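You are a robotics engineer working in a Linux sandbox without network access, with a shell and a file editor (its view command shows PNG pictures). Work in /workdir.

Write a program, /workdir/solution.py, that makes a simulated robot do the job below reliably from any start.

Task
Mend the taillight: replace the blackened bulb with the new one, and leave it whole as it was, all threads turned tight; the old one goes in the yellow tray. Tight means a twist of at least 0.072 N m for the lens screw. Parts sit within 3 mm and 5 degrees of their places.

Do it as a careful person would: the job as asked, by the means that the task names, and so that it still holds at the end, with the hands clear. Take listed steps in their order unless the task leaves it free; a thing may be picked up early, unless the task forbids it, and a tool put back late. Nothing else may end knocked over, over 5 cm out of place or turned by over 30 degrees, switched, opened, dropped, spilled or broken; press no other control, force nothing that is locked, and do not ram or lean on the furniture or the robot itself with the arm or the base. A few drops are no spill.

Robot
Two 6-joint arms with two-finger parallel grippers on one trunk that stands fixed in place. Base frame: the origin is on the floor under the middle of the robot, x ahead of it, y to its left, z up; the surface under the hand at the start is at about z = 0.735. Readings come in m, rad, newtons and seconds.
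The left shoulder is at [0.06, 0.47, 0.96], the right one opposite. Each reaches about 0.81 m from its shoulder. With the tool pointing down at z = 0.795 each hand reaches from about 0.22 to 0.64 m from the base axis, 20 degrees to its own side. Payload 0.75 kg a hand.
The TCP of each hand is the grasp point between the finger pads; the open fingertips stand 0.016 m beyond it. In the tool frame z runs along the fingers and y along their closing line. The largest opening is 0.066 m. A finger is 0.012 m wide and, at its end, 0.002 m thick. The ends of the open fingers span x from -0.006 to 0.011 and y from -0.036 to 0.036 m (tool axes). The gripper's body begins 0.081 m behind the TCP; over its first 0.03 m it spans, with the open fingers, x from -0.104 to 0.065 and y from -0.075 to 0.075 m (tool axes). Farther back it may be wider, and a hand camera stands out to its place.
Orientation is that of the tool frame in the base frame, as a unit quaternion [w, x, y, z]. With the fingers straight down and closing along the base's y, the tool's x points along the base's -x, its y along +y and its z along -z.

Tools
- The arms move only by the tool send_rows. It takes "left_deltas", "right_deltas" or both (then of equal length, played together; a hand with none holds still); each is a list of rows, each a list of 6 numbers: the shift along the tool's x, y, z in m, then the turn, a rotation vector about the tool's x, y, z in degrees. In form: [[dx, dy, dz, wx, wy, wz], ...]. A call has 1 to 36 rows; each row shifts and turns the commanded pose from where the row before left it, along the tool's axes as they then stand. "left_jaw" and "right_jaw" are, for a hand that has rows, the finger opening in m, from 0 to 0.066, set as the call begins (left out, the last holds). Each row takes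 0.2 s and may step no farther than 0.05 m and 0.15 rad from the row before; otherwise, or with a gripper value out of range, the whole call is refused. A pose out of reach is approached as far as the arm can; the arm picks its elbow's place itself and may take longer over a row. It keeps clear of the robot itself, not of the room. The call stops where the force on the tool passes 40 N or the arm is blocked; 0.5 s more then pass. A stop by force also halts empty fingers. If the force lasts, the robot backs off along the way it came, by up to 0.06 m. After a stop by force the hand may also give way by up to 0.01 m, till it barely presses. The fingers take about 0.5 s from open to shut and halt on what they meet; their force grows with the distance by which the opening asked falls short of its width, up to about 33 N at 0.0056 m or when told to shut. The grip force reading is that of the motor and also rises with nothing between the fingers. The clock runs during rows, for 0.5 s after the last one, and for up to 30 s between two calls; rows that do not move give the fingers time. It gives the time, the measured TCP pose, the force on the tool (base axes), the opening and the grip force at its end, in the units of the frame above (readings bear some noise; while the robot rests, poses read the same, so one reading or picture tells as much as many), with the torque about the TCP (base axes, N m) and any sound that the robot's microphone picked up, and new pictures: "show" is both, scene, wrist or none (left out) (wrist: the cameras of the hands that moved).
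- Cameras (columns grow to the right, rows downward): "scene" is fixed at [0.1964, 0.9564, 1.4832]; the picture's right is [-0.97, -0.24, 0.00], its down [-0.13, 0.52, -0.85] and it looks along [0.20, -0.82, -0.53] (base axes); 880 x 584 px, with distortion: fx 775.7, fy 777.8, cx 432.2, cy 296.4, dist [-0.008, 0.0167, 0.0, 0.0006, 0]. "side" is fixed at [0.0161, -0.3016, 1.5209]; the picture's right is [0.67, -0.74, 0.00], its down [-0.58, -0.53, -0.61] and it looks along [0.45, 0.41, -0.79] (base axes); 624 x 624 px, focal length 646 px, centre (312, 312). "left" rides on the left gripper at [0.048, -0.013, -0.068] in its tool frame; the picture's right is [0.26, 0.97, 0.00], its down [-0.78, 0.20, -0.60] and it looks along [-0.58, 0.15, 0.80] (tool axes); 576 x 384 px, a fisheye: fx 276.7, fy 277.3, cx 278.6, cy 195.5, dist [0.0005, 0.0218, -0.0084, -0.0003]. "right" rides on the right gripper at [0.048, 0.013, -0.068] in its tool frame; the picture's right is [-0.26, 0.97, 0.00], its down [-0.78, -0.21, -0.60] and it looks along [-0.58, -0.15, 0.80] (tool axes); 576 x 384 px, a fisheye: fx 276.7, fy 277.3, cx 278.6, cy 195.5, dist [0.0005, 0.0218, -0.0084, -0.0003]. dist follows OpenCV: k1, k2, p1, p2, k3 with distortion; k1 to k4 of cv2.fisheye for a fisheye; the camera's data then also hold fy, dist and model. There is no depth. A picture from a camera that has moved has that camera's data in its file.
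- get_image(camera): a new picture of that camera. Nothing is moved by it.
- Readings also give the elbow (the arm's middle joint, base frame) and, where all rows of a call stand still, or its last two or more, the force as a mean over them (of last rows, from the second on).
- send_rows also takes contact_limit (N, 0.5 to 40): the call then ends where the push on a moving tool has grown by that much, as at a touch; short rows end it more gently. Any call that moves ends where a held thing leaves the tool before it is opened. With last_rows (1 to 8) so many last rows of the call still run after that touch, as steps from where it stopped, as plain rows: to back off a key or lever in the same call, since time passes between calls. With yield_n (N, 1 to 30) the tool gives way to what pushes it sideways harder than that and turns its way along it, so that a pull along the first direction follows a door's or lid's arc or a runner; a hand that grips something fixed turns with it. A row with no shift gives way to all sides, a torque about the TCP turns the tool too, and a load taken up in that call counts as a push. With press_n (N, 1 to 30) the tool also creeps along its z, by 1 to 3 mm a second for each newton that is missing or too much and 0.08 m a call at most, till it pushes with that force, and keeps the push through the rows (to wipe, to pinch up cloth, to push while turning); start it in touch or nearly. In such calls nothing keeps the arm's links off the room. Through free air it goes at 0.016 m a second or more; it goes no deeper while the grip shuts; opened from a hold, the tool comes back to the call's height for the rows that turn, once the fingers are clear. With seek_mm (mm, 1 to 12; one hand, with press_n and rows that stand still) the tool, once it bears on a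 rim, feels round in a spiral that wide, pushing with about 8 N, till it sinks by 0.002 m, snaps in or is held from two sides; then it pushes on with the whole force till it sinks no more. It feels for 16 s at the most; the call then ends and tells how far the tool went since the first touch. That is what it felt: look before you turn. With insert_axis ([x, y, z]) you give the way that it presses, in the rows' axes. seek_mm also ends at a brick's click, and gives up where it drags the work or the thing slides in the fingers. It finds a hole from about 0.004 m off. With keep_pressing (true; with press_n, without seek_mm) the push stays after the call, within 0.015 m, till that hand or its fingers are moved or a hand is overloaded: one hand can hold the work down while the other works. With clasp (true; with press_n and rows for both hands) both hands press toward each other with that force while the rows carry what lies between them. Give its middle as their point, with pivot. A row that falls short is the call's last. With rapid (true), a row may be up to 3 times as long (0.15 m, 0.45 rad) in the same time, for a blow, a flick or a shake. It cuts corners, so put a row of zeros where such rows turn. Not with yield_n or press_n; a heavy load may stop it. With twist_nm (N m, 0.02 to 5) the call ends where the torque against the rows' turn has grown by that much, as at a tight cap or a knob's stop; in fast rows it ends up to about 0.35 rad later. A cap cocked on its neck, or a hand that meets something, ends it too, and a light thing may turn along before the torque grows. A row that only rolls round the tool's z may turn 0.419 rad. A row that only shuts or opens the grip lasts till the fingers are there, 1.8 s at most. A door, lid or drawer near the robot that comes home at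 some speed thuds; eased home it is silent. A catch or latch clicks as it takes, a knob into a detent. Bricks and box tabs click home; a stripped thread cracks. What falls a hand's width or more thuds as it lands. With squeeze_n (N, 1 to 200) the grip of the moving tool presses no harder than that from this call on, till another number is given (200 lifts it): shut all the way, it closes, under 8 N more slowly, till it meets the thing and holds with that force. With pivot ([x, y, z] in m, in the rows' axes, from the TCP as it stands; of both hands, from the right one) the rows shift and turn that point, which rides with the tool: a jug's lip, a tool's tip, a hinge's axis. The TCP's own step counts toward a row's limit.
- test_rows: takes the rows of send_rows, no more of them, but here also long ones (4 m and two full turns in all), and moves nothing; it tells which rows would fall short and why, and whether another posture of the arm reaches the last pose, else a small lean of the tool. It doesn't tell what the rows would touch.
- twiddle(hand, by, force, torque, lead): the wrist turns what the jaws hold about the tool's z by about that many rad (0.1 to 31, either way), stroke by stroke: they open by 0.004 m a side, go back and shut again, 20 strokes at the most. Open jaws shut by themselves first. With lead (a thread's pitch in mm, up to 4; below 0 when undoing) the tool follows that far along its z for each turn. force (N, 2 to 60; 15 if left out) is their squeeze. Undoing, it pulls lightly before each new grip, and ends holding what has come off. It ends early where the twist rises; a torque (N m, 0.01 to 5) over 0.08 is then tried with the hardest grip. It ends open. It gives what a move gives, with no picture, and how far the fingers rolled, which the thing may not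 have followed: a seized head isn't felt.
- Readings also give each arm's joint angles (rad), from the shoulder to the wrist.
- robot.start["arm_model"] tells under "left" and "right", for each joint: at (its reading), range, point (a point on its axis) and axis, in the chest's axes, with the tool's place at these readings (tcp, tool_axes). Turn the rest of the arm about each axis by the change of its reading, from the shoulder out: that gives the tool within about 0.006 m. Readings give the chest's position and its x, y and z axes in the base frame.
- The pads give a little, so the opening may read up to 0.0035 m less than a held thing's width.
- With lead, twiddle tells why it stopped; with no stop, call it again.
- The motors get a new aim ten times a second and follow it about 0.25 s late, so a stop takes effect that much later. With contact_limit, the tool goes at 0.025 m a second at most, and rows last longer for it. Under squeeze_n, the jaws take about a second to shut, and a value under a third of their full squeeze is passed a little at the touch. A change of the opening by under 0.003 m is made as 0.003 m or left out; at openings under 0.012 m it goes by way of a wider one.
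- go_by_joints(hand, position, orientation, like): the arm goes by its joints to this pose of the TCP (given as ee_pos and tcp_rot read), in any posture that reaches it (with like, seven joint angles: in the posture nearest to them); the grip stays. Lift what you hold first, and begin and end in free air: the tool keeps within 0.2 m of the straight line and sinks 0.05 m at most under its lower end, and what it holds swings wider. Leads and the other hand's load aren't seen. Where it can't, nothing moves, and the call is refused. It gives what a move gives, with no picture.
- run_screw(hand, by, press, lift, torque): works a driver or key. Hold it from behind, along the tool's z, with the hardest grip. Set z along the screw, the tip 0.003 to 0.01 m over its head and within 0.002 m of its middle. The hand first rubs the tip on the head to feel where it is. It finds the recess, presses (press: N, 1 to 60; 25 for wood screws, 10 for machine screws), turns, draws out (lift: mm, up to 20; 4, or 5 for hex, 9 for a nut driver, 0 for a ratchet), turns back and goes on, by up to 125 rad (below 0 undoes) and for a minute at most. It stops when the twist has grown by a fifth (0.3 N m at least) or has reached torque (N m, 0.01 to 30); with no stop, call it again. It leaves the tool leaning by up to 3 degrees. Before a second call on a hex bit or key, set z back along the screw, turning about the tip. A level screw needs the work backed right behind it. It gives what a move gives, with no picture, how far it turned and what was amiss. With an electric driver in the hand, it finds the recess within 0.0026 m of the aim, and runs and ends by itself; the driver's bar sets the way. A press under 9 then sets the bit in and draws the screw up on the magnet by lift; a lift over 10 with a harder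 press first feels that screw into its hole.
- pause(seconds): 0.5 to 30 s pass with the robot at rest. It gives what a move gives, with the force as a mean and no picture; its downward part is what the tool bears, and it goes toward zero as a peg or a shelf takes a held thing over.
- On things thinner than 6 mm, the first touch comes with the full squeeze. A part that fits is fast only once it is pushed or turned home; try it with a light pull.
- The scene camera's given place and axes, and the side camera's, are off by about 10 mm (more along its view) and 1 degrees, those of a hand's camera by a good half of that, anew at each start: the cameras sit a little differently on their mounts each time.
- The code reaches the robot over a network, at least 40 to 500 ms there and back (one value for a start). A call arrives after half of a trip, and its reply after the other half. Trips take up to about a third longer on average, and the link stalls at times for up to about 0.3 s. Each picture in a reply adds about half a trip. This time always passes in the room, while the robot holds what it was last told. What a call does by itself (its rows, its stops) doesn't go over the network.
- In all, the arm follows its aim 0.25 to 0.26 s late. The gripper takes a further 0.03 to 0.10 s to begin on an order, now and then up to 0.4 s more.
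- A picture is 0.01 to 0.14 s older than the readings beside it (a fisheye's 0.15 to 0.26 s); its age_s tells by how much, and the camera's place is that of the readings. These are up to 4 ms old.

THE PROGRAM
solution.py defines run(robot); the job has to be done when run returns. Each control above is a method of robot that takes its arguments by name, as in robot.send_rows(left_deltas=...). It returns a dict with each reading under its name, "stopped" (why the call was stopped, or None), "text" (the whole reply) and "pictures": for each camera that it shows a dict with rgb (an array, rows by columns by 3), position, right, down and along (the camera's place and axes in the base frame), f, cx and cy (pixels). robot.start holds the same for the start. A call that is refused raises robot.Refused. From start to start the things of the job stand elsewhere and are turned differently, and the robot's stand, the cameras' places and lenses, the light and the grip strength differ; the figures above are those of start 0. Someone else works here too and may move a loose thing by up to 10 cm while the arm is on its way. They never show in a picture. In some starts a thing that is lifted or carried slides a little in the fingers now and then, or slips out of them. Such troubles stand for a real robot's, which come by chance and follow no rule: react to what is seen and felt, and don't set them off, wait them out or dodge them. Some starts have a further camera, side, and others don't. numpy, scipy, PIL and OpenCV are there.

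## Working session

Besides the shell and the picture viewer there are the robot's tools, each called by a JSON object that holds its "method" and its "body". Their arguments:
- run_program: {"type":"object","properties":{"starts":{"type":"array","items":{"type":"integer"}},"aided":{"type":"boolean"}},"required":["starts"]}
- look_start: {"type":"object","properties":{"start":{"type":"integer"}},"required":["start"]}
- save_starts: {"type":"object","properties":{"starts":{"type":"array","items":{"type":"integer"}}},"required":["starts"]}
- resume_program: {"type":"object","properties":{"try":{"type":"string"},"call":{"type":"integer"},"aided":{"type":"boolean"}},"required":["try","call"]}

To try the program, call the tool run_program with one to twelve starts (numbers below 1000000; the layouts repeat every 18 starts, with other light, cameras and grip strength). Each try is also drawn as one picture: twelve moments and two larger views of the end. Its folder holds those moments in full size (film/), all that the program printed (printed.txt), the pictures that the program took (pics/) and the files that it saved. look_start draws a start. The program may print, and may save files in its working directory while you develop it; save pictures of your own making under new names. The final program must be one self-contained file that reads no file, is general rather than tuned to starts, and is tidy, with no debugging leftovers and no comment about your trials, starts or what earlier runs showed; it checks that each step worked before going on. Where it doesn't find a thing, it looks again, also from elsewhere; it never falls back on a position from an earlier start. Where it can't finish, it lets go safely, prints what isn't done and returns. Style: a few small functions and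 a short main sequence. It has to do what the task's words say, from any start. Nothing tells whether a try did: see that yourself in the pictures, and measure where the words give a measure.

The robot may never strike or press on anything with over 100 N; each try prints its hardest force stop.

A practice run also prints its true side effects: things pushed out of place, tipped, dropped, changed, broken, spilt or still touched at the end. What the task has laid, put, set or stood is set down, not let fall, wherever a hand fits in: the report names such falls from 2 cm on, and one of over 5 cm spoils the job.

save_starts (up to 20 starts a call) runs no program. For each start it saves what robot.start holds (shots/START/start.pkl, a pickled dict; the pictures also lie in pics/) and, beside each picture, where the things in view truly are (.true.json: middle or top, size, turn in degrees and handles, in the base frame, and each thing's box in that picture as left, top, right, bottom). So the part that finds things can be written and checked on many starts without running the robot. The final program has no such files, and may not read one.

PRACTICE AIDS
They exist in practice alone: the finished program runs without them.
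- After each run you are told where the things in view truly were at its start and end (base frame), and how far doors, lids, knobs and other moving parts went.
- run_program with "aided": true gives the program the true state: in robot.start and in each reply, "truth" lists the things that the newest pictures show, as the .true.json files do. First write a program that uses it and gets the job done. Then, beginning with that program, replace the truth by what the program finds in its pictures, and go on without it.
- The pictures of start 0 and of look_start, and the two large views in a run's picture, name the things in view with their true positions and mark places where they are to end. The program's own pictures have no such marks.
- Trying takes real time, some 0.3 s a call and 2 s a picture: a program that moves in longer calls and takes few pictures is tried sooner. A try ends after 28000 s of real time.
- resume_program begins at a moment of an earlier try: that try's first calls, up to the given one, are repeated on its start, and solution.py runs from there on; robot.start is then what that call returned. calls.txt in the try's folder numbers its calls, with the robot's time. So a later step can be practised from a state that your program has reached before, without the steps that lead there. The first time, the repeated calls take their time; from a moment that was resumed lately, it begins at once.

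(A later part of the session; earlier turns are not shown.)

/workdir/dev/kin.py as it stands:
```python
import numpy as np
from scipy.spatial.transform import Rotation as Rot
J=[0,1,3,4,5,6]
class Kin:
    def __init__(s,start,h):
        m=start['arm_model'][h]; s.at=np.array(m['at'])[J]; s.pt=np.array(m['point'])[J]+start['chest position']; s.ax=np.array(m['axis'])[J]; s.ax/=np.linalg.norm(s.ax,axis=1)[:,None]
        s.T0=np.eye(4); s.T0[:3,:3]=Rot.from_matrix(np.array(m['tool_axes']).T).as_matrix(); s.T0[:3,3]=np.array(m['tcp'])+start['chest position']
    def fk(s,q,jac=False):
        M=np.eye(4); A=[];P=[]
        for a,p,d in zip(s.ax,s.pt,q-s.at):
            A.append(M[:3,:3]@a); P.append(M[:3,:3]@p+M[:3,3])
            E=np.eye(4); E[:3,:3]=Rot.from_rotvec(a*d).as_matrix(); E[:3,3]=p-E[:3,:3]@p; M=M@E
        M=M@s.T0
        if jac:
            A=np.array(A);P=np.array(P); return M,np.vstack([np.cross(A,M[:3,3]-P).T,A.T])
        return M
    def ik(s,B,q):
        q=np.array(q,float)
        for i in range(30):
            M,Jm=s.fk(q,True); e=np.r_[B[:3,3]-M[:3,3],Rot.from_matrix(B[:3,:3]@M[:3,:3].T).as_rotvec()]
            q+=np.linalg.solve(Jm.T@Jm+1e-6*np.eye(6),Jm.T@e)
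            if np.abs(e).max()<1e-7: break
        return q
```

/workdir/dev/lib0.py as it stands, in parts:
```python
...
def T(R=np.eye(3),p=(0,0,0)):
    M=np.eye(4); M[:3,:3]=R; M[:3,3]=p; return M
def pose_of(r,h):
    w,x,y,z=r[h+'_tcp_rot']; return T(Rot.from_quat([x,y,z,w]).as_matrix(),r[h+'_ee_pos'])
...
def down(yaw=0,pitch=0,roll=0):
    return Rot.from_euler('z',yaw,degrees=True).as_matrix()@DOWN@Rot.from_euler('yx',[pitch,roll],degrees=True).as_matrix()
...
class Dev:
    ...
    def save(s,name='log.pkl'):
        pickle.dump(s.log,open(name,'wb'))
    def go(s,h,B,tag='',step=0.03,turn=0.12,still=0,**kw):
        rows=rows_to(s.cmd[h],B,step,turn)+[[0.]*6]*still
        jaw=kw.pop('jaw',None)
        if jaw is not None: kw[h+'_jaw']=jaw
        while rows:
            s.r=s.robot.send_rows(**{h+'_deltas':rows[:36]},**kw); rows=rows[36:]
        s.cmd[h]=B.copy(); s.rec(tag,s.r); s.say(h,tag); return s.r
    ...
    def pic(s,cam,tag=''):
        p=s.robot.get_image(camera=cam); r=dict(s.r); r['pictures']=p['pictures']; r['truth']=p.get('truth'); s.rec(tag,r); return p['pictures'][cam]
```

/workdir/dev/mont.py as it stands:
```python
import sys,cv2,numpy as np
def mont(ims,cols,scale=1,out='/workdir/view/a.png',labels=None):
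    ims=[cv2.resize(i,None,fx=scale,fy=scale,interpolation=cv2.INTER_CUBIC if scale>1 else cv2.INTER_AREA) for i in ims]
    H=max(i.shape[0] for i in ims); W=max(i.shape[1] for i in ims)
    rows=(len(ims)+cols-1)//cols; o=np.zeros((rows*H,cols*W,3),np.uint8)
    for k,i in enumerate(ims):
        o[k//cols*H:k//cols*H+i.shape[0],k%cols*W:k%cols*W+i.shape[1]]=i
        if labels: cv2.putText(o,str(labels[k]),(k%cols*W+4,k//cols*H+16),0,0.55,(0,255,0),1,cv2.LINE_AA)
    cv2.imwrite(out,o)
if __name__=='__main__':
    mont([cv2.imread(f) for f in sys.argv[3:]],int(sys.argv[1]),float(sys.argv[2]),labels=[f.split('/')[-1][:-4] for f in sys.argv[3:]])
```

View /workdir/view/a.png

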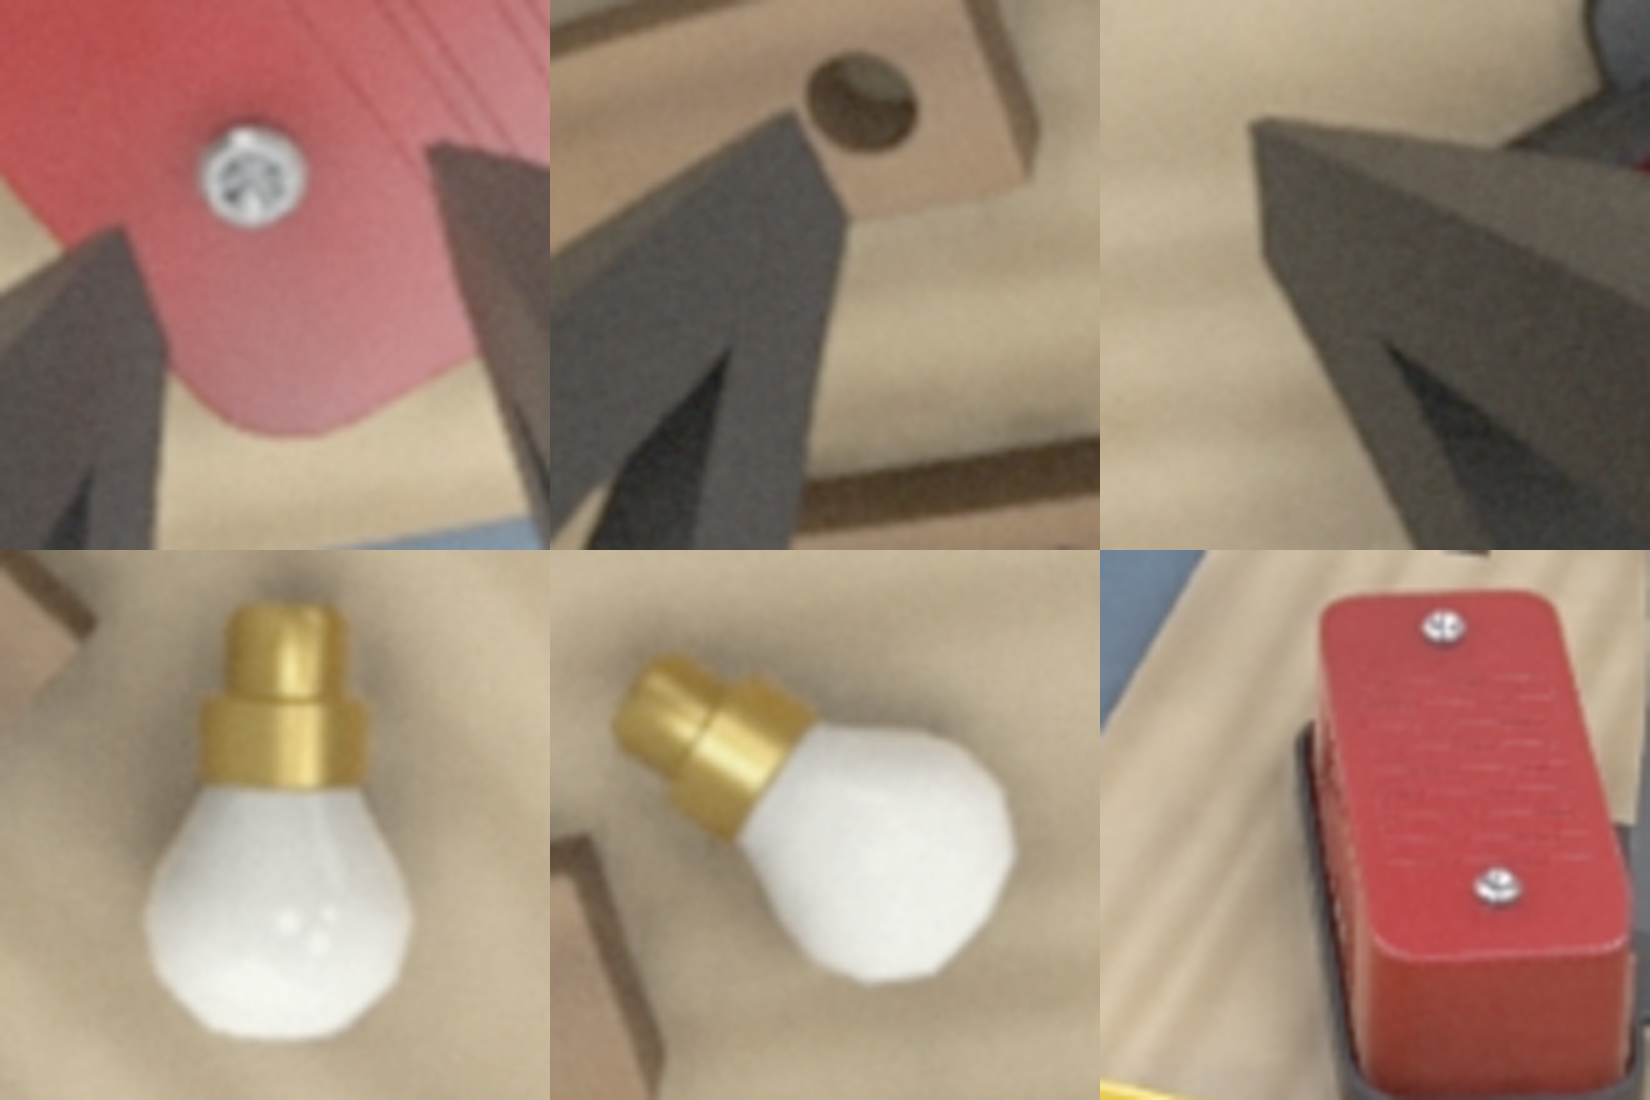

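```bash
cd /workdir; cat > dev/vis0.py <<'EOF'
import sys; sys.path.insert(0,'/workdir/dev')
from lib0 import *; from mont import mont
import cv2
from scipy.ndimage import map_coordinates, gaussian_filter1d
from scipy.optimize import least_squares
np.set_printoptions(precision=4,suppress=True,linewidth=200)
def campose(p):
    return T(Rot.from_matrix(np.array([p['right'],p['down'],p['along']]).T).as_matrix(),p['position'])
def xf(M,P): return np.asarray(P)@M[:3,:3].T+M[:3,3]
inv=np.linalg.inv
def se3(v): return T(Rot.from_rotvec(v[3:6]).as_matrix(),v[:3])
def vec(M): return np.r_[M[:3,3],Rot.from_matrix(M[:3,:3]).as_rotvec()]
def proj(p,P):
    P=np.asarray(P,float)
    if p.get('model')=='fisheye':
        r=np.hypot(P[...,0],P[...,1])+1e-12; t=np.arctan2(r,P[...,2]); k=p['dist']
        s=t*(1+k[0]*t**2+k[1]*t**4+k[2]*t**6+k[3]*t**8)/r; x,y=P[...,0]*s,P[...,1]*s
    else:
        x,y=P[...,0]/P[...,2],P[...,1]/P[...,2]
        if 'dist' in p:
            k1,k2,p1,p2,k3=p['dist']; r=x*x+y*y; s=1+k1*r+k2*r*r+k3*r**3
            x,y=x*s+2*p1*x*y+p2*(r+2*x*x),y*s+p1*(r+2*y*y)+2*p2*x*y
    return np.stack([p['f']*x+p['cx'],p.get('fy',p['f'])*y+p['cy']],-1)
def ray(p,uv):
    uv=np.asarray(uv,float); x=(uv[...,0]-p['cx'])/p['f']; y=(uv[...,1]-p['cy'])/p.get('fy',p['f'])
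    if p.get('model')=='fisheye':
        d=np.hypot(x,y)+1e-12; t=d.copy(); k=p['dist']
        for i in range(8): t=d/(1+k[0]*t**2+k[1]*t**4+k[2]*t**6+k[3]*t**8)
        return np.stack([np.sin(t)*x/d,np.sin(t)*y/d,np.cos(t)],-1)
    v=np.stack([x,y,np.ones_like(x)],-1); return v/np.linalg.norm(v,axis=-1,keepdims=True)
def overlay(p,uvs,scale=2,gamma=0.7,crop=None):
    im=(255*(p['rgb'][:,:,::-1]/255.)**gamma).astype(np.uint8); im=cv2.resize(im,None,fx=scale,fy=scale,interpolation=cv2.INTER_CUBIC)
    cols=[(0,255,0),(255,0,255),(255,255,0),(0,255,255),(255,128,0)]
    for k,uv in enumerate(uvs):
        for u in np.reshape(uv,(-1,2)):
            if np.all(np.abs(u)<5000): cv2.circle(im,tuple(int(round(a)) for a in ((u+0.5)*scale-0.5)*16),16,cols[k%5],-1,cv2.LINE_AA,4)
    if crop: x,y,w,h=[int(c*scale) for c in crop]; im=im[max(y,0):y+h,max(x,0):x+w]
    return im
def start(s): return pickle.load(open(f'/workdir/shots/{s}/start.pkl','rb'))
EOF
cat > dev/a2.py <<'EOF'
from vis0 import *
ims=[]
for h in('right','left'):
    V=[]
    for s in range(18):
        r=start(s); p=r['pictures'][h]; C=inv(pose_of(r,h))@campose(p); V.append(vec(C))
        if s<3: print(h,vec(C),p['f'],p['cx'],p['cy'],p['dist'])
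        if s<6:
            P=[[x,y*0.033,0.016] for x in(-0.006,0.006) for y in(-1,1)]
            ims.append(overlay(p,[proj(p,xf(inv(C),P))],2,crop=(150,90,280,130)))
    print(np.mean(V,0),np.std(V,0))
mont(ims,3)
EOF
cd dev; python3 a2.py
```

```text
right [ 0.048   0.0129 -0.0677 -0.4467 -0.5816  1.761 ] 276.7 278.6 195.5 [ 0.0005  0.0218 -0.0084 -0.0003]
right [ 0.0476  0.012  -0.0678 -0.4461 -0.5824  1.7599] 276.7 278.6 195.5 [ 0.0005  0.0218 -0.0084 -0.0003]
right [ 0.048   0.0126 -0.0677 -0.4472 -0.5818  1.76  ] 276.7 278.6 195.5 [ 0.0005  0.0218 -0.0084 -0.0003]
[ 0.0475  0.0127 -0.0679 -0.4479 -0.5828  1.7599] [0.0004 0.0004 0.0002 0.0011 0.0013 0.0009]
left [ 0.0471 -0.0132 -0.0686 -0.5432 -0.4163  1.2651] 276.7 278.6 195.5 [ 0.0005  0.0218 -0.0084 -0.0003]
left [ 0.0461 -0.0122 -0.0685 -0.5425 -0.4182  1.2653] 276.7 278.6 195.5 [ 0.0005  0.0218 -0.0084 -0.0003]
left [ 0.0468 -0.0132 -0.0683 -0.5427 -0.416   1.2633] 276.7 278.6 195.5 [ 0.0005  0.0218 -0.0084 -0.0003]
[ 0.0474 -0.0127 -0.0685 -0.5436 -0.4177  1.2641] [0.0008 0.0009 0.0002 0.0008 0.0011 0.0013]
```

View /workdir/view/a.png

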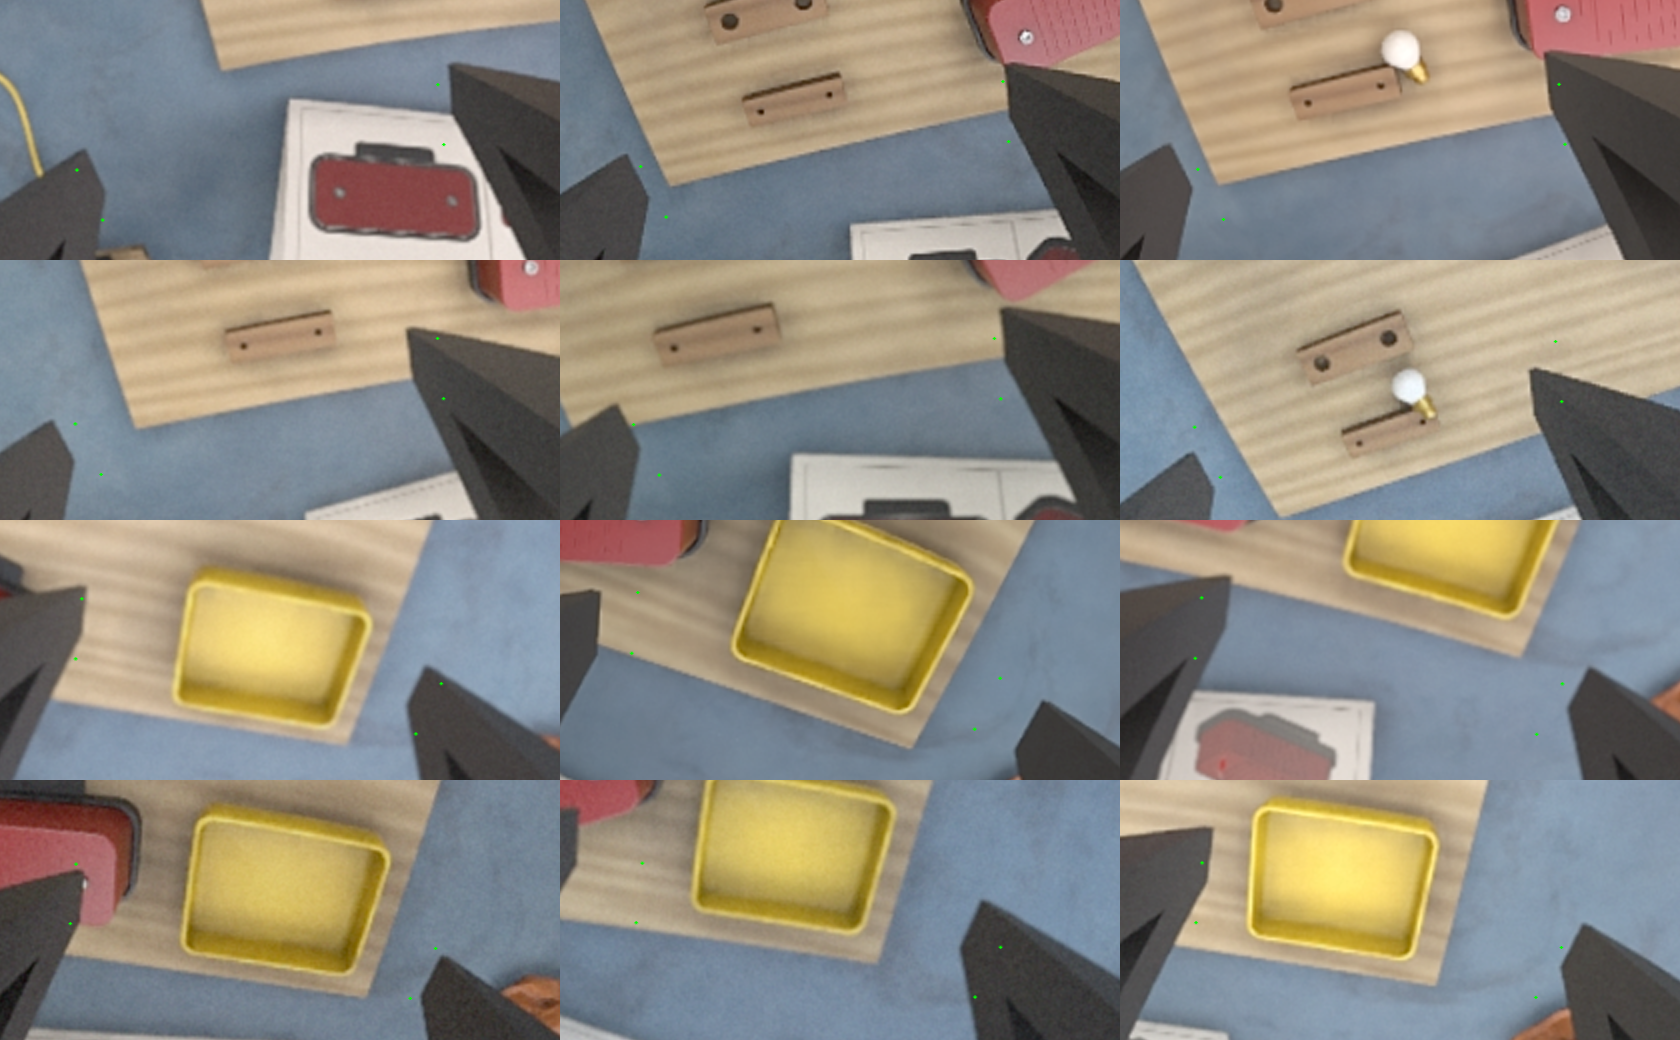

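```bash
cd /workdir; cat > dev/e3.py <<'EOF'
def run(robot):
    d=Dev(robot); d.say=lambda *a:None
    d.pic('scene'); tr={t['name']:t for t in robot.start['truth']+d.log[-1]['r']['truth'] if 'centre' in t}
    c=np.array(tr['red tail lens']['centre']); yaw=tr['red tail lens']['yaw']
    u=np.array([np.cos(np.radians(yaw)),np.sin(np.radians(yaw)),0])
    for h,o,sg in(('right','left',1),('left','right',-1)):
        d.go(o,T(down(0),[0.28,0.33*sg,1.0]),'park')
        s=c+0.035*u*sg; s[2]=0.799
        for k,jaw in enumerate([0.066,0.045,0.025,0.012]):
            d.go(h,T(down(0),[0.27,-0.04*sg+c[1],0.87]),'f',jaw=jaw,still=4); d.pic(h,f'f{k}')
        for k,y in enumerate([-100,-50,0,50,100,150]):
            d.go(h,T(down(y*sg),s+[0,0,0.05]),f'v{k}',jaw=0.066,still=3); d.pic(h,f'v{k}')
        d.go(h,T(down(0),s+[0,0,0.15]),f'w',still=3); d.pic(h,f'w')
        d.go(h,T(down(0,15),s+[0.02,0,0.08]),f'w',still=3); d.pic(h,f'w')
        d.go(h,T(down(0,0,20*sg),s+[0,-0.03*sg,0.08]),f'w',still=3); d.pic(h,f'w')
    d.save()
EOF
cat dev/lib0.py dev/e3.py > solution.py
```

```text
(no output)
```

{"method": "run_program", "body": {"starts": [5,6,11,12,16], "aided": true}}

```text
start 5: the program ran to its end; ended at 80 s after 55 calls; force stops 0; side effects: none; picture: runs/005_start5/film.png
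truly, at the start (base frame, m): taillight body middle [0.315, -0.043, 0.767], turned -74.0 degrees; red tail lens middle [0.322, -0.041, 0.773], turned -74.0 degrees; new bulb middle [0.467, -0.231, 0.759], turned -157.0 degrees; lens screw middle [0.309, 0.003, 0.787], turned -74.0 degrees; lens screw middle [0.334, -0.085, 0.787], turned -74.0 degrees; yellow tray top [0.43, 0.099, 0.749], turned -84.0 degrees; yellow tray middle [0.43, 0.099, 0.76], turned -84.0 degrees; orange cross screwdriver middle [0.313, -0.253, 0.76], turned -84.0 degrees; taillight parts board middle [0.389, -0.105, 0.746], turned -84.0 degrees; taillight leaflet middle [0.723, -0.157, 0.868], turned -82.0 degrees; orange work shirt middle [0.589, 0.395, 0.781], its own corners (two of the hem, then the upper outer ends) [[0.549, 0.435, 0.737], [0.483, 0.36, 0.737], [0.605, 0.335, 0.736], [0.513, 0.501, 0.736]], the middle of its top edge [0.59, 0.397, 0.737], 12% lying open
truly, at the end (base frame, m): taillight body middle [0.315, -0.043, 0.767], turned -74.0 degrees; red tail lens middle [0.322, -0.041, 0.773], turned -74.0 degrees; new bulb middle [0.467, -0.231, 0.759], turned -157.0 degrees; lens screw middle [0.309, 0.003, 0.787], turned -74.0 degrees; lens screw middle [0.334, -0.085, 0.787], turned -74.0 degrees; yellow tray top [0.43, 0.099, 0.749], turned -84.0 degrees; yellow tray middle [0.43, 0.099, 0.76], turned -84.0 degrees; taillight parts board middle [0.389, -0.105, 0.746], turned -84.0 degrees; orange cross screwdriver middle [0.313, -0.253, 0.76], turned -84.0 degrees; taillight leaflet middle [0.723, -0.157, 0.868], turned -82.0 degrees

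start 6: the program ran to its end; ended at 100 s after 55 calls; force stops 0; side effects: none; picture: runs/005_start6/film.png
truly, at the start (base frame, m): taillight body middle [0.351, -0.014, 0.767], turned -103.0 degrees; red tail lens middle [0.358, -0.015, 0.773], turned -103.0 degrees; new bulb middle [0.322, -0.201, 0.754], turned -106.0 degrees; lens screw middle [0.368, 0.029, 0.787], turned -103.0 degrees; lens screw middle [0.347, -0.06, 0.787], turned -103.0 degrees; yellow tray top [0.379, 0.145, 0.749], turned -85.0 degrees; orange cross screwdriver middle [0.26, -0.208, 0.76], turned -85.0 degrees; taillight parts board middle [0.337, -0.06, 0.746], turned -85.0 degrees; yellow tray middle [0.379, 0.145, 0.76], turned -85.0 degrees; taillight leaflet middle [0.669, -0.072, 0.868], turned -107.0 degrees
truly, at the end (base frame, m): taillight body middle [0.351, -0.014, 0.767], turned -103.0 degrees; red tail lens middle [0.358, -0.015, 0.773], turned -103.0 degrees; new bulb middle [0.322, -0.201, 0.754], turned -106.0 degrees; lens screw middle [0.368, 0.029, 0.787], turned -103.0 degrees; lens screw middle [0.347, -0.06, 0.787], turned -103.0 degrees; yellow tray top [0.379, 0.145, 0.749], turned -85.0 degrees; yellow tray middle [0.379, 0.145, 0.76], turned -85.0 degrees; taillight parts board middle [0.337, -0.06, 0.746], turned -85.0 degrees; orange cross screwdriver middle [0.26, -0.208, 0.76], turned -85.0 degrees; taillight leaflet middle [0.669, -0.072, 0.868], turned -107.0 degrees; yellow patch lead middle [0.464, -0.565, 0.737]; yellow plug middle [0.559, -0.529, 0.741], turned -90.0 degrees

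start 11: the program ran to its end; ended at 110 s after 55 calls; force stops 0; side effects: none; picture: runs/005_start11/film.png
truly, at the start (base frame, m): taillight body middle [0.358, -0.022, 0.767], turned -68.0 degrees; red tail lens middle [0.364, -0.02, 0.773], turned -68.0 degrees; new bulb middle [0.265, -0.055, 0.754], turned -92.0 degrees; lens screw middle [0.347, 0.023, 0.787], turned -68.0 degrees; lens screw middle [0.381, -0.063, 0.787], turned -68.0 degrees; yellow tray top [0.39, 0.152, 0.749], turned -93.0 degrees; yellow tray middle [0.39, 0.152, 0.76], turned -93.0 degrees; orange cross screwdriver middle [0.224, -0.181, 0.76], turned -93.0 degrees; taillight parts board middle [0.321, -0.045, 0.746], turned -93.0 degrees; taillight leaflet middle [0.672, -0.089, 0.868], turned -99.0 degrees; orange work shirt middle [0.539, 0.445, 0.781], its own corners (two of the hem, then the upper outer ends) [[0.499, 0.485, 0.737], [0.433, 0.41, 0.737], [0.555, 0.385, 0.736], [0.463, 0.551, 0.736]], the middle of its top edge [0.54, 0.447, 0.737], 12% lying open
truly, at the end (base frame, m): taillight body middle [0.358, -0.022, 0.767], turned -68.0 degrees; red tail lens middle [0.364, -0.02, 0.773], turned -68.0 degrees; new bulb middle [0.265, -0.055, 0.754], turned -92.0 degrees; lens screw middle [0.347, 0.023, 0.787], turned -68.0 degrees; lens screw middle [0.381, -0.063, 0.787], turned -68.0 degrees; yellow tray top [0.39, 0.152, 0.749], turned -93.0 degrees; taillight parts board middle [0.321, -0.045, 0.746], turned -93.0 degrees; yellow tray middle [0.39, 0.152, 0.76], turned -93.0 degrees; orange cross screwdriver middle [0.224, -0.181, 0.76], turned -93.0 degrees; taillight leaflet middle [0.672, -0.089, 0.868], turned -99.0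 degrees; yellow patch lead middle [0.464, -0.565, 0.737]; yellow plug middle [0.559, -0.529, 0.741], turned -90.0 degrees

start 12: the program ran to its end; ended at 81 s after 55 calls; force stops 0; side effects: none; picture: runs/005_start12/film.png
truly, at the start (base frame, m): taillight body middle [0.318, -0.045, 0.767], turned -105.0 degrees; red tail lens middle [0.324, -0.047, 0.773], turned -105.0 degrees; new bulb middle [0.496, -0.201, 0.754], turned 125.0 degrees; lens screw middle [0.337, -0.002, 0.787], turned -105.0 degrees; lens screw middle [0.312, -0.091, 0.787], turned -105.0 degrees; yellow tray top [0.44, 0.087, 0.749], turned -89.0 degrees; yellow tray middle [0.44, 0.087, 0.76], turned -89.0 degrees; orange cross screwdriver middle [0.294, -0.255, 0.76], turned -89.0 degrees; taillight parts board middle [0.382, -0.114, 0.746], turned -89.0 degrees; taillight leaflet middle [0.74, -0.021, 0.868], turned -91.0 degrees
truly, at the end (base frame, m): taillight body middle [0.318, -0.045, 0.767], turned -105.0 degrees; red tail lens middle [0.324, -0.047, 0.773], turned -105.0 degrees; new bulb middle [0.496, -0.201, 0.754], turned 125.0 degrees; lens screw middle [0.337, -0.002, 0.787], turned -105.0 degrees; lens screw middle [0.312, -0.091, 0.787], turned -105.0 degrees; yellow tray top [0.44, 0.087, 0.749], turned -89.0 degrees; yellow tray middle [0.44, 0.087, 0.76], turned -89.0 degrees; taillight parts board middle [0.382, -0.114, 0.746], turned -89.0 degrees; orange cross screwdriver middle [0.294, -0.255, 0.76], turned -89.0 degrees; taillight leaflet middle [0.74, -0.021, 0.868], turned -91.0 degrees; yellow patch lead middle [0.514, -0.565, 0.737]

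start 16: the program ran to its end; ended at 104 s after 55 calls; force stops 0; side effects: none; picture: runs/005_start16/film.png
truly, at the start (base frame, m): taillight body middle [0.328, 0.012, 0.767], turned -88.0 degrees; red tail lens middle [0.334, 0.012, 0.773], turned -88.0 degrees; new bulb middle [0.489, -0.167, 0.754], turned 31.0 degrees; lens screw middle [0.332, 0.058, 0.787], turned -88.0 degrees; lens screw middle [0.336, -0.034, 0.787], turned -88.0 degrees; yellow tray top [0.425, 0.113, 0.749], turned -86.0 degrees; orange cross screwdriver middle [0.3, -0.237, 0.76], turned -86.0 degrees; taillight parts board middle [0.379, -0.091, 0.746], turned -86.0 degrees; yellow tray middle [0.425, 0.113, 0.76], turned -86.0 degrees; taillight leaflet middle [0.727, -0.099, 0.868], turned -88.0 degrees
truly, at the end (base frame, m): taillight body middle [0.328, 0.012, 0.767], turned -88.0 degrees; red tail lens middle [0.334, 0.012, 0.773], turned -88.0 degrees; new bulb middle [0.489, -0.167, 0.754], turned 31.0 degrees; lens screw middle [0.332, 0.058, 0.787], turned -88.0 degrees; lens screw middle [0.336, -0.034, 0.787], turned -88.0 degrees; yellow tray top [0.425, 0.113, 0.749], turned -86.0 degrees; yellow tray middle [0.425, 0.113, 0.76], turned -86.0 degrees; taillight parts board middle [0.379, -0.091, 0.746], turned -86.0 degrees; orange cross screwdriver middle [0.3, -0.237, 0.76], turned -86.0 degrees; yellow patch lead middle [0.514, -0.565, 0.737]; taillight leaflet middle [0.727, -0.099, 0.868], turned -88.0 degrees
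```

```bash
cd /workdir; cat > dev/fing.py <<'EOF'
from vis0 import *
from scipy.ndimage import gaussian_filter
MOUNT={'right':se3([0.0475,0.0127,-0.068,-0.4479,-0.5828,1.7599]),'left':se3([0.0475,-0.0127,-0.068,-0.5436,-0.4177,1.2641])}
def seg(a,b,n,lo=0.08,hi=0.92):
    a,b=np.array(a,float),np.array(b,float); t=np.linspace(lo,hi,n)[:,None]; P=a+(b-a)*t
    return np.stack([P,P+(b-a)/np.linalg.norm(b-a)*1e-4],1)
# g: x- tip, x+ tip, thickness, slope of -x edge, slope x of +x edge, slope y of +x outer edge, inner y offset, inner tilt
G0=np.array([-0.006,0.006,0.001,-0.2,0.3,0.35,0.0,0.0])
def finger(g,gap,L=0.028,L2=0.018):
    out=[]
    for s in(-1,1):
        y=gap/2+g[6]
        A=[g[0],s*y,0.016]; B=[g[1],s*y,0.016]; A0=[g[0]+g[3]*L,s*(y+g[7]*L),0.016-L]
        C=[g[1],s*(y+g[2]),0.016]; D=[g[1]+g[4]*L2,s*(y+g[2]+g[5]*L2),0.016-L2]
        segs=[(A0,A,14),(A,B,8),(C,D,14)]
        E=np.vstack([seg(a,b,n,0.15 if n==8 else 0.08,0.85 if n==8 else 0.92) for a,b,n in segs])
        if s>0: E[:,1]=2*E[:,0]-E[:,1]
        out.append(E)
    return np.vstack(out)
def outline(p,E):
    uv=proj(p,E); t=uv[:,1]-uv[:,0]; t/=np.linalg.norm(t,axis=1)[:,None]+1e-12
    return uv[:,0],np.stack([-t[:,1],t[:,0]],1)
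def find(img,uv,n,L,sign=1):
    s=np.arange(-L-1,L+1.01,0.5); Q=uv[:,None]+n[:,None]*s[:,None]
    v=map_coordinates(img,[Q[...,1],Q[...,0]],order=1,mode='nearest'); g=sign*(v[:,2:]-v[:,:-2])
    k=np.argmax(g[:,1:-1],1)+1; i=np.arange(len(k)); a,b,c=g[i,k-1],g[i,k],g[i,k+1]
    off=s[k+1]+0.25*np.clip((a-c)/np.minimum(a-2*b+c,-1e-9),-1,1)
    return uv+n*off[:,None],b
def grey(p): return gaussian_filter(p['rgb'].max(2).astype(float),0.8)
def coarse(p,E,C,img):
    gy,gx=np.gradient(gaussian_filter(np.log(img+10),1.5)); best=(-1e9,None)
    a=np.arange(-0.014,0.0141,0.001); D=np.stack(np.meshgrid(a,a,a[::2]),-1).reshape(-1,3)
    Ec=xf(inv(C),E); _,n=outline(p,Ec); uv=np.round(proj(p,Ec[None,:,0]-D[:,None])).astype(int)
    u=np.clip(uv[...,0],0,575); v=np.clip(uv[...,1],0,383)
    sc=np.clip(gx[v,u]*n[:,0]+gy[v,u]*n[:,1],-0.03,0.1).sum(1)
    return np.r_[D[np.argmax(sc)],0,0,0]
if __name__=='__main__':
    sets=[]
    for s in(5,6,11,12,16):
        L=pickle.load(open(f'/workdir/runs/005_start{s}/log.pkl','rb'))
        for h in('right','left'):
            ps=[(e['r']['pictures'][h],e['r'][h+'_finger_gap']) for e in L if e['tag'] in('f0','f1','f2') and h in e['r']['pictures']]
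            sets.append([s,h,ps,[grey(p) for p,_ in ps]])
    g=G0.copy(); X=[coarse(ps[0][0],finger(g,ps[0][1]),MOUNT[h],im[0]) for s,h,ps,im in sets]
    for Ls in(6,5,4,3,2,2):
        M=[]
        for (s,h,ps,ims),x in zip(sets,X):
            m=[]
            for (p,gap),im in zip(ps,ims):
                uv,n=outline(p,xf(inv(MOUNT[h]@se3(x)),finger(g,gap))); q,w=find(im,uv,n,Ls); m.append((q,n,np.clip(w/8,0,1)))
            M.append(m)
        def res(z):
            g=z[:8]; X=z[8:].reshape(-1,6); R=[]
            for (s,h,ps,ims),x,m in zip(sets,X,M):
                for (p,gap),(q,n,w) in zip(ps,m):
                    R.append(w*((proj(p,xf(inv(MOUNT[h]@se3(x)),finger(g,gap)[:,0]))-q)*n).sum(1)/0.3)
                R.append(x/np.r_[[0.005]*3,[0.007]*3]*1.0)
            R.append([(g[0]+g[1])/1e-5]); return np.concatenate(R)
        o=least_squares(res,np.r_[g,np.ravel(X)],loss='soft_l1',x_scale=np.r_[[1e-3]*3,[0.05]*3,1e-3,0.05,np.tile([1e-3]*3+[1e-2]*3,len(X))],max_nfev=8)
        g=o.x[:8]; X=o.x[8:].reshape(-1,6); print(Ls,g,np.median(np.abs(o.fun))*0.3)
    print(X*1e3); print(X.mean(0)*1e3,X.std(0)*1e3)
    pickle.dump((g,{(s,h):x for (s,h,_,_),x in zip(sets,X)}),open('fing.pkl','wb'))
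    ims=[]
    for (s,h,ps,_),x in list(zip(sets,X))[:3]:
        for p,gap in ps[::2]: ims.append(overlay(p,[proj(p,xf(inv(MOUNT[h]@se3(x)),finger(g,gap)[:,0]))],2.5,crop=(110,100,340,160)))
    mont(ims,2)
EOF
cd dev; time python3 fing.py
```

```text
6 [-0.0057  0.0057  0.0028 -0.2657  0.2299  0.3759 -0.0005  0.0854] 0.5824185013628742
5 [-0.0047  0.0046  0.0035 -0.394   0.209   0.4374 -0.0005  0.1175] 0.346706289384208
4 [-0.0048  0.0049  0.0022 -0.3407  0.2128  0.436  -0.0001  0.0958] 0.187074637643135
3 [-0.0049  0.0049  0.0021 -0.343   0.2147  0.434  -0.0001  0.0963] 0.18465171072852607
2 [-0.0049  0.0049  0.0019 -0.3458  0.2099  0.4246 -0.      0.0936] 0.16087311719387526
2 [-0.0049  0.0049  0.0019 -0.3506  0.2076  0.4254 -0.      0.0944] 0.1527763694875391
[[  2.3568  -3.1908  -7.3814   0.9262   8.7488  12.1697]
 [ -3.6098   5.4878   3.9686   4.1427  -0.1664  -9.0124]
 [  8.5959   4.3299 -12.1229  25.8342   0.8832   9.7622]
 [  0.6353  -1.6368  -3.4868  -3.5923   2.805    3.8563]
 [  2.6795   1.9885   2.2896  -4.3505   7.4505  16.1309]
 [ -5.1698   0.6177   4.6851 -37.4302  51.8017  16.1685]
 [ -0.5937   1.524   -3.4458   5.7183   3.5204  -0.1507]
 [  2.1501   4.6887  -6.3392  -1.4054  -0.1298  -9.217 ]
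 [  4.4883   1.5247  -1.1908  -3.9911   2.8907   1.3308]
 [ -1.1316   7.9816   7.85    17.6635  13.87   -12.3256]]
[ 1.0401  2.3315 -1.5174  0.3516  9.1674  2.8713] [ 3.7732  3.1943  5.9045 15.7469 14.8219 10.0864]
real	0m10.936s
user	0m13.490s
sys	0m0.360s
```

View /workdir/view/a.png

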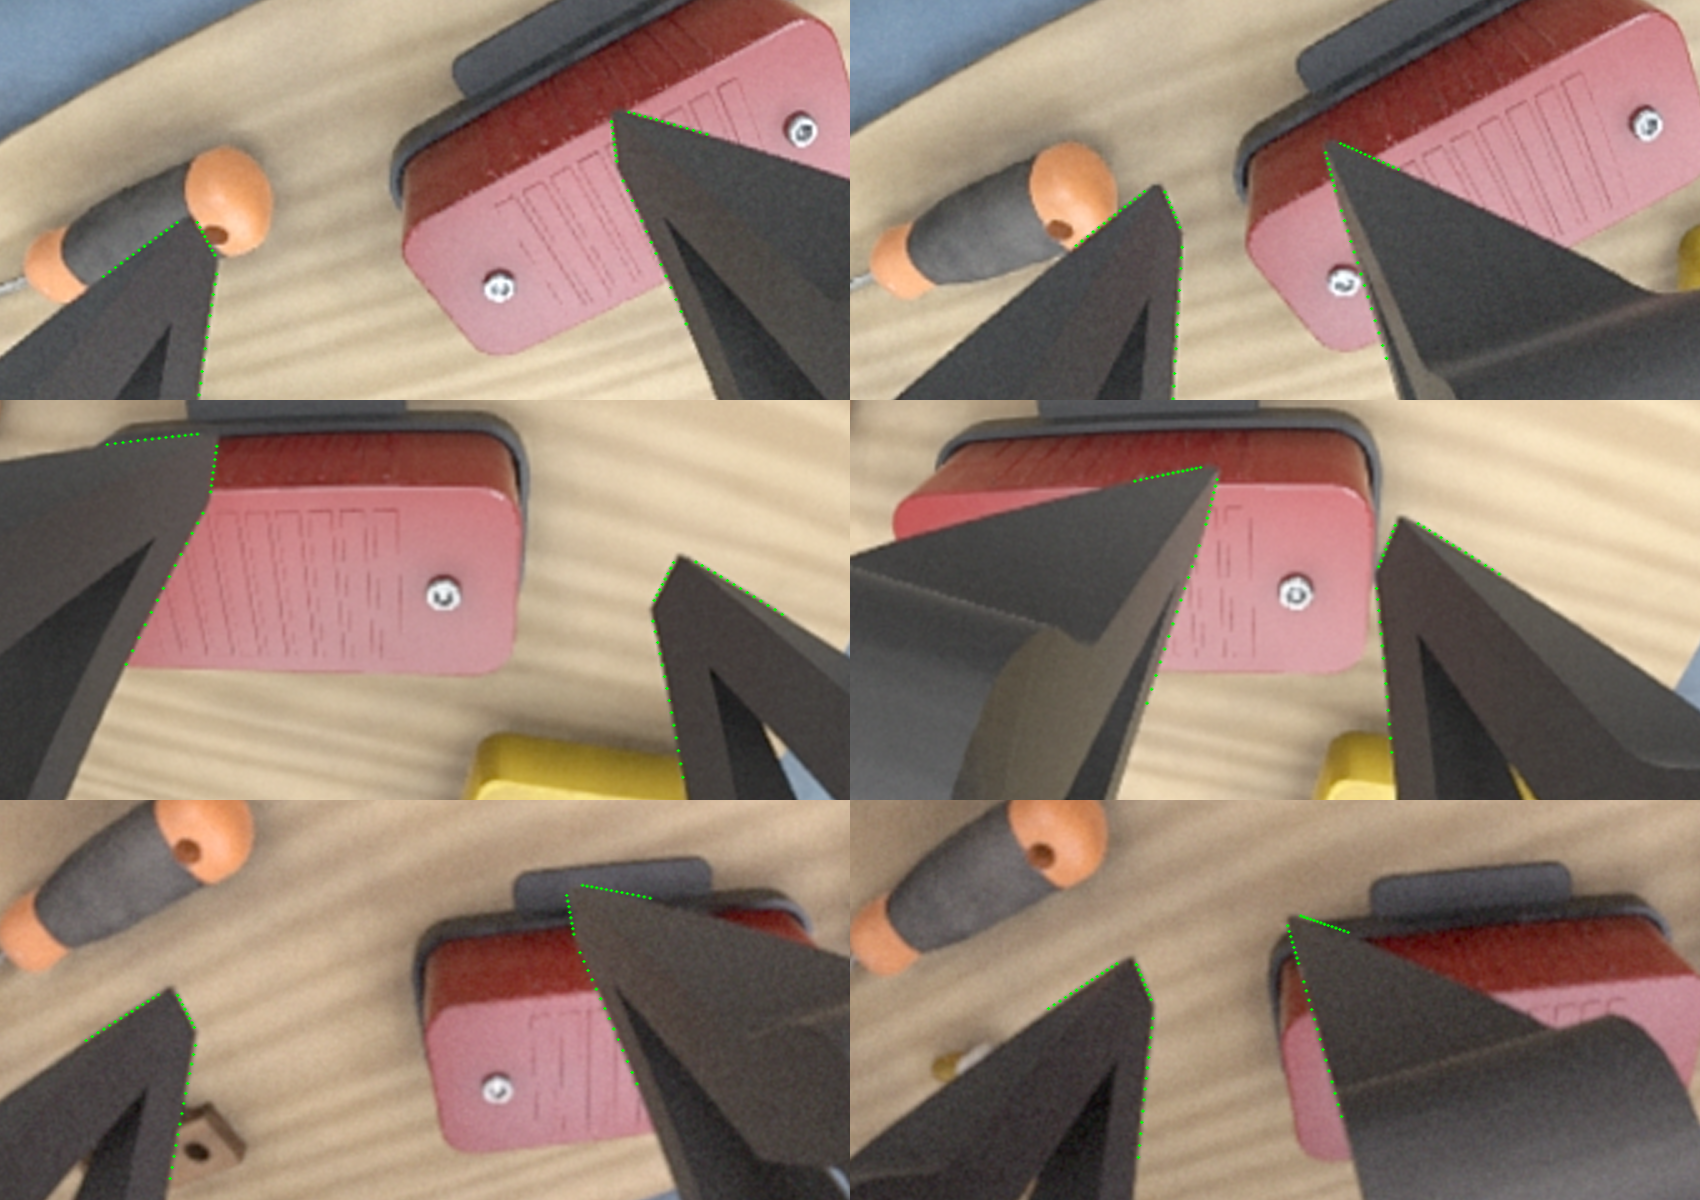

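```bash
cd /workdir
cat > dev/lens.py <<'EOF'
from fing import *
def rrect(a,b,r,z=0,step=0.004):
    P=[];Tn=[]
    for k,(sx,sy) in enumerate([(1,1),(-1,1),(-1,-1),(1,-1)]):
        for t in np.radians(90*k+np.linspace(0,90,6)[1:-1]):
            P.append([sx*(a-r)+r*np.cos(t),sy*(b-r)+r*np.sin(t),z]); Tn.append([-np.sin(t),np.cos(t),0])
        n=(24,10)[k%2]
        for t in np.linspace(-1,1,n):
            P.append([[-t*(a-r),b,z],[-a,-t*(b-r),z],[t*(a-r),-b,z],[a,t*(b-r),z]][k]); Tn.append([[-1,0,0],[0,-1,0],[1,0,0],[0,1,0]][k])
    P=np.array(P); return np.stack([P,P+1e-4*np.array(Tn)],1)
def circ(c,r,n=16):
    t=np.arange(n)*2*np.pi/n; P=np.array(c)+r*np.stack([np.cos(t),np.sin(t),0*t],1); return np.stack([P,P+1e-4*np.stack([-np.sin(t),np.cos(t),0*t],1)],1)
def post(c,r,z0,z1,eye,n=16):
    E=circ([c[0],c[1],z1],r,n); out=E[:,0,:2]-np.array(c)[:2]; near=(out*(eye[:2]-E[:,0,:2])).sum(1)>0; E[near,:,2]=z0; return E
def findc(rgb,uv,n,L):
    s=np.arange(-L-1,L+1.01,0.5); Q=uv[:,None]+n[:,None]*s[:,None]
    v=np.stack([map_coordinates(rgb[...,c],[Q[...,1],Q[...,0]],order=1,mode='nearest') for c in range(3)],-1); g=np.linalg.norm(v[:,2:]-v[:,:-2],axis=-1)
    k=np.argmax(g[:,1:-1],1)+1; i=np.arange(len(k)); a,b,c=g[i,k-1],g[i,k],g[i,k+1]
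    off=s[k+1]+0.25*np.clip((a-c)/np.minimum(a-2*b+c,-1e-9),-1,1)
    return uv+n*off[:,None],b*((b>=a)&(b>=c))
def clear(p):
    m=(gaussian_filter(p['rgb'].max(2).astype(float),1)<75).astype(np.uint8); m=cv2.morphologyEx(m,cv2.MORPH_OPEN,np.ones((3,3)))
    n,lab=cv2.connectedComponents(m); keep=np.unique(lab[-3]); m=np.isin(lab,keep[keep>0]).astype(np.uint8)
    m[:3]=1;m[-3:]=1;m[:,:3]=1;m[:,-3:]=1
    return cv2.dilate(m,np.ones((9,9)))==0
def lens(g,eye): return np.vstack([rrect(*g[:3])]+[post([s*0.046,0],g[3],0.0,g[4],eye) for s in(-1,1)])
def inside(ok,uv):
    u=np.round(uv).astype(int); return ok[np.clip(u[:,1],0,ok.shape[0]-1),np.clip(u[:,0],0,ok.shape[1]-1)]
if __name__=='__main__':
    gf,XM=pickle.load(open('fing.pkl','rb')); D=[]; g=np.array([0.065,0.028,0.012,0.0045,0.003])
    for s in(5,6,11,12,16):
        L=pickle.load(open(f'/workdir/runs/005_start{s}/log.pkl','rb')); t=[t for t in L[0]['r']['truth']+L[1]['r']['truth'] if t['name']=='red tail lens'][0]
        W=T(Rot.from_euler('z',t['yaw'],degrees=True).as_matrix(),t['centre'][:2]+[0.795])
        for i,e in enumerate(L):
            for h in('right','left'):
                if e['tag'][0] in 'vwf' and h in e['r']['pictures']:
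                    p=e['r']['pictures'][h]; A=pose_of(e['r'],h); C=MOUNT[h]@se3(XM[s,h]); O=inv(A@C)@W
                    rgb=gaussian_filter(p['rgb'].astype(float),(0.7,0.7,0)); ok=clear(p)
                    gy,gx=[np.gradient(gaussian_filter(rgb,(1.5,1.5,0)),axis=a) for a in(0,1)]
                    red=np.clip((rgb[...,0]-rgb[...,1])/(rgb[...,0]+20)-0.2,-0.08,0.08)/0.08*ok
                    a=np.arange(-0.04,0.041,0.0015); best=(-1e9,)
                    for yaw in np.arange(-6,7,2):
                      for dz in (-0.012,-0.006,0,0.006,0.012):
                        O1=O@se3([0,0,dz,0,0,np.radians(yaw)]); E=xf(O1,lens(g,inv(O)[:3,3])); _,n=outline(p,E); Dl=np.stack(np.meshgrid(a,a,[0]),-1).reshape(-1,3)
                        uv=np.round(proj(p,E[None,::2,0]+(Dl@O1[:3,:3].T)[:,None])).astype(int); u=np.clip(uv[...,0],0,575); v=np.clip(uv[...,1],0,383); n=n[::2]
                        sc=(np.minimum(np.linalg.norm(gx[v,u]*n[:,:1]+gy[v,u]*n[:,1:],axis=-1),10)*ok[v,u])@np.r_[np.ones(len(n)-16),3*np.ones(16)]
                        if sc.max()>best[0]: best=(sc.max(),O1@T(p=Dl[np.argmax(sc)]))
                    D.append(dict(s=s,h=h,tag=e['tag'],p=p,A=A,C=C,W=W,O=best[1],rgb=rgb,ok=ok,r=e['r'],start=L[0]['r']))
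    for it,Ls in enumerate((6,4,3,2,2,2)):
        for d in D:
            p=d['p']; d['eye']=inv(d['O'])[:3,3]; E=lens(g,d['eye']); uv,n=outline(p,xf(d['O'],E)); q,w=findc(d['rgb'],uv,n,Ls); w=np.clip(w/10,0,1)*inside(d['ok'],uv); d['m']=(q,n,w)
            f=lambda x,g=g,d=d:d['m'][2]*((proj(d['p'],xf(d['O']@se3(x),lens(g,d['eye'])[:,0]))-d['m'][0])*d['m'][1]).sum(1)/0.4
            d['f']=f; o=least_squares(lambda x:np.r_[f(x),x/([0.02]*3+[0.1]*3)],np.zeros(6),loss='cauchy',x_scale=[1e-3]*3+[1e-2]*3); d['O']=d['O']@se3(o.x); d['fit']=((np.abs(o.fun[:-6])<2)&(w>0.3)).sum()/max((w>0).sum(),1); d['n']=(w>0).sum()
        if it>=1:
            H=np.zeros((5,5)); b=np.zeros(5)
            for d in D:
                if d['fit']<0.7: continue
                r0=d['f'](np.zeros(6),g); wt=1/np.sqrt(1+r0**2); Jx=np.stack([(d['f'](e*1e-5,g)-r0)/1e-5 for e in np.eye(6)],1)*wt[:,None]; Jg=np.stack([(d['f'](np.zeros(6),g+e*1e-5)-r0)/1e-5 for e in np.eye(5)],1)*wt[:,None]
                Jg-=Jx@np.linalg.lstsq(Jx,Jg,rcond=None)[0]; H+=Jg.T@Jg; b+=Jg.T@(r0*wt)
            g=g-np.linalg.solve(H,b); print(g*1e3)
    for d in D: d.pop('f'); d.pop('rgb')
    pickle.dump((g,D),open('lens.pkl','wb'))
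    for d in D[:52]:
        Tt=d['W']@inv(d['O'])@inv(d['C']); print(d['s'],d['h'],d['tag'],round(d['fit'],2),d['n'],np.round((Tt[:3,3]-d['A'][:3,3])*1e3,1),np.round(np.degrees(Rot.from_matrix(Tt[:3,:3]@d['A'][:3,:3].T).as_rotvec()),1))
    mont([overlay(d['p'],[proj(d['p'],xf(d['O'],lens(g,d['eye'])[:,0]))],1.5,crop=(100,0,400,280)) for d in D[4:13]],3)
EOF
cd dev; time python3 lens.py
```

```text
Traceback (most recent call last):
  File "/workdir/dev/lens.py", line 36, in <module>
    if e['tag'][0] in 'vwf' and h in e['r']['pictures']:
       ~~~~~~~~^^^
IndexError: string index out of range

real	0m0.401s
user	0m0.518s
sys	0m0.058s
```

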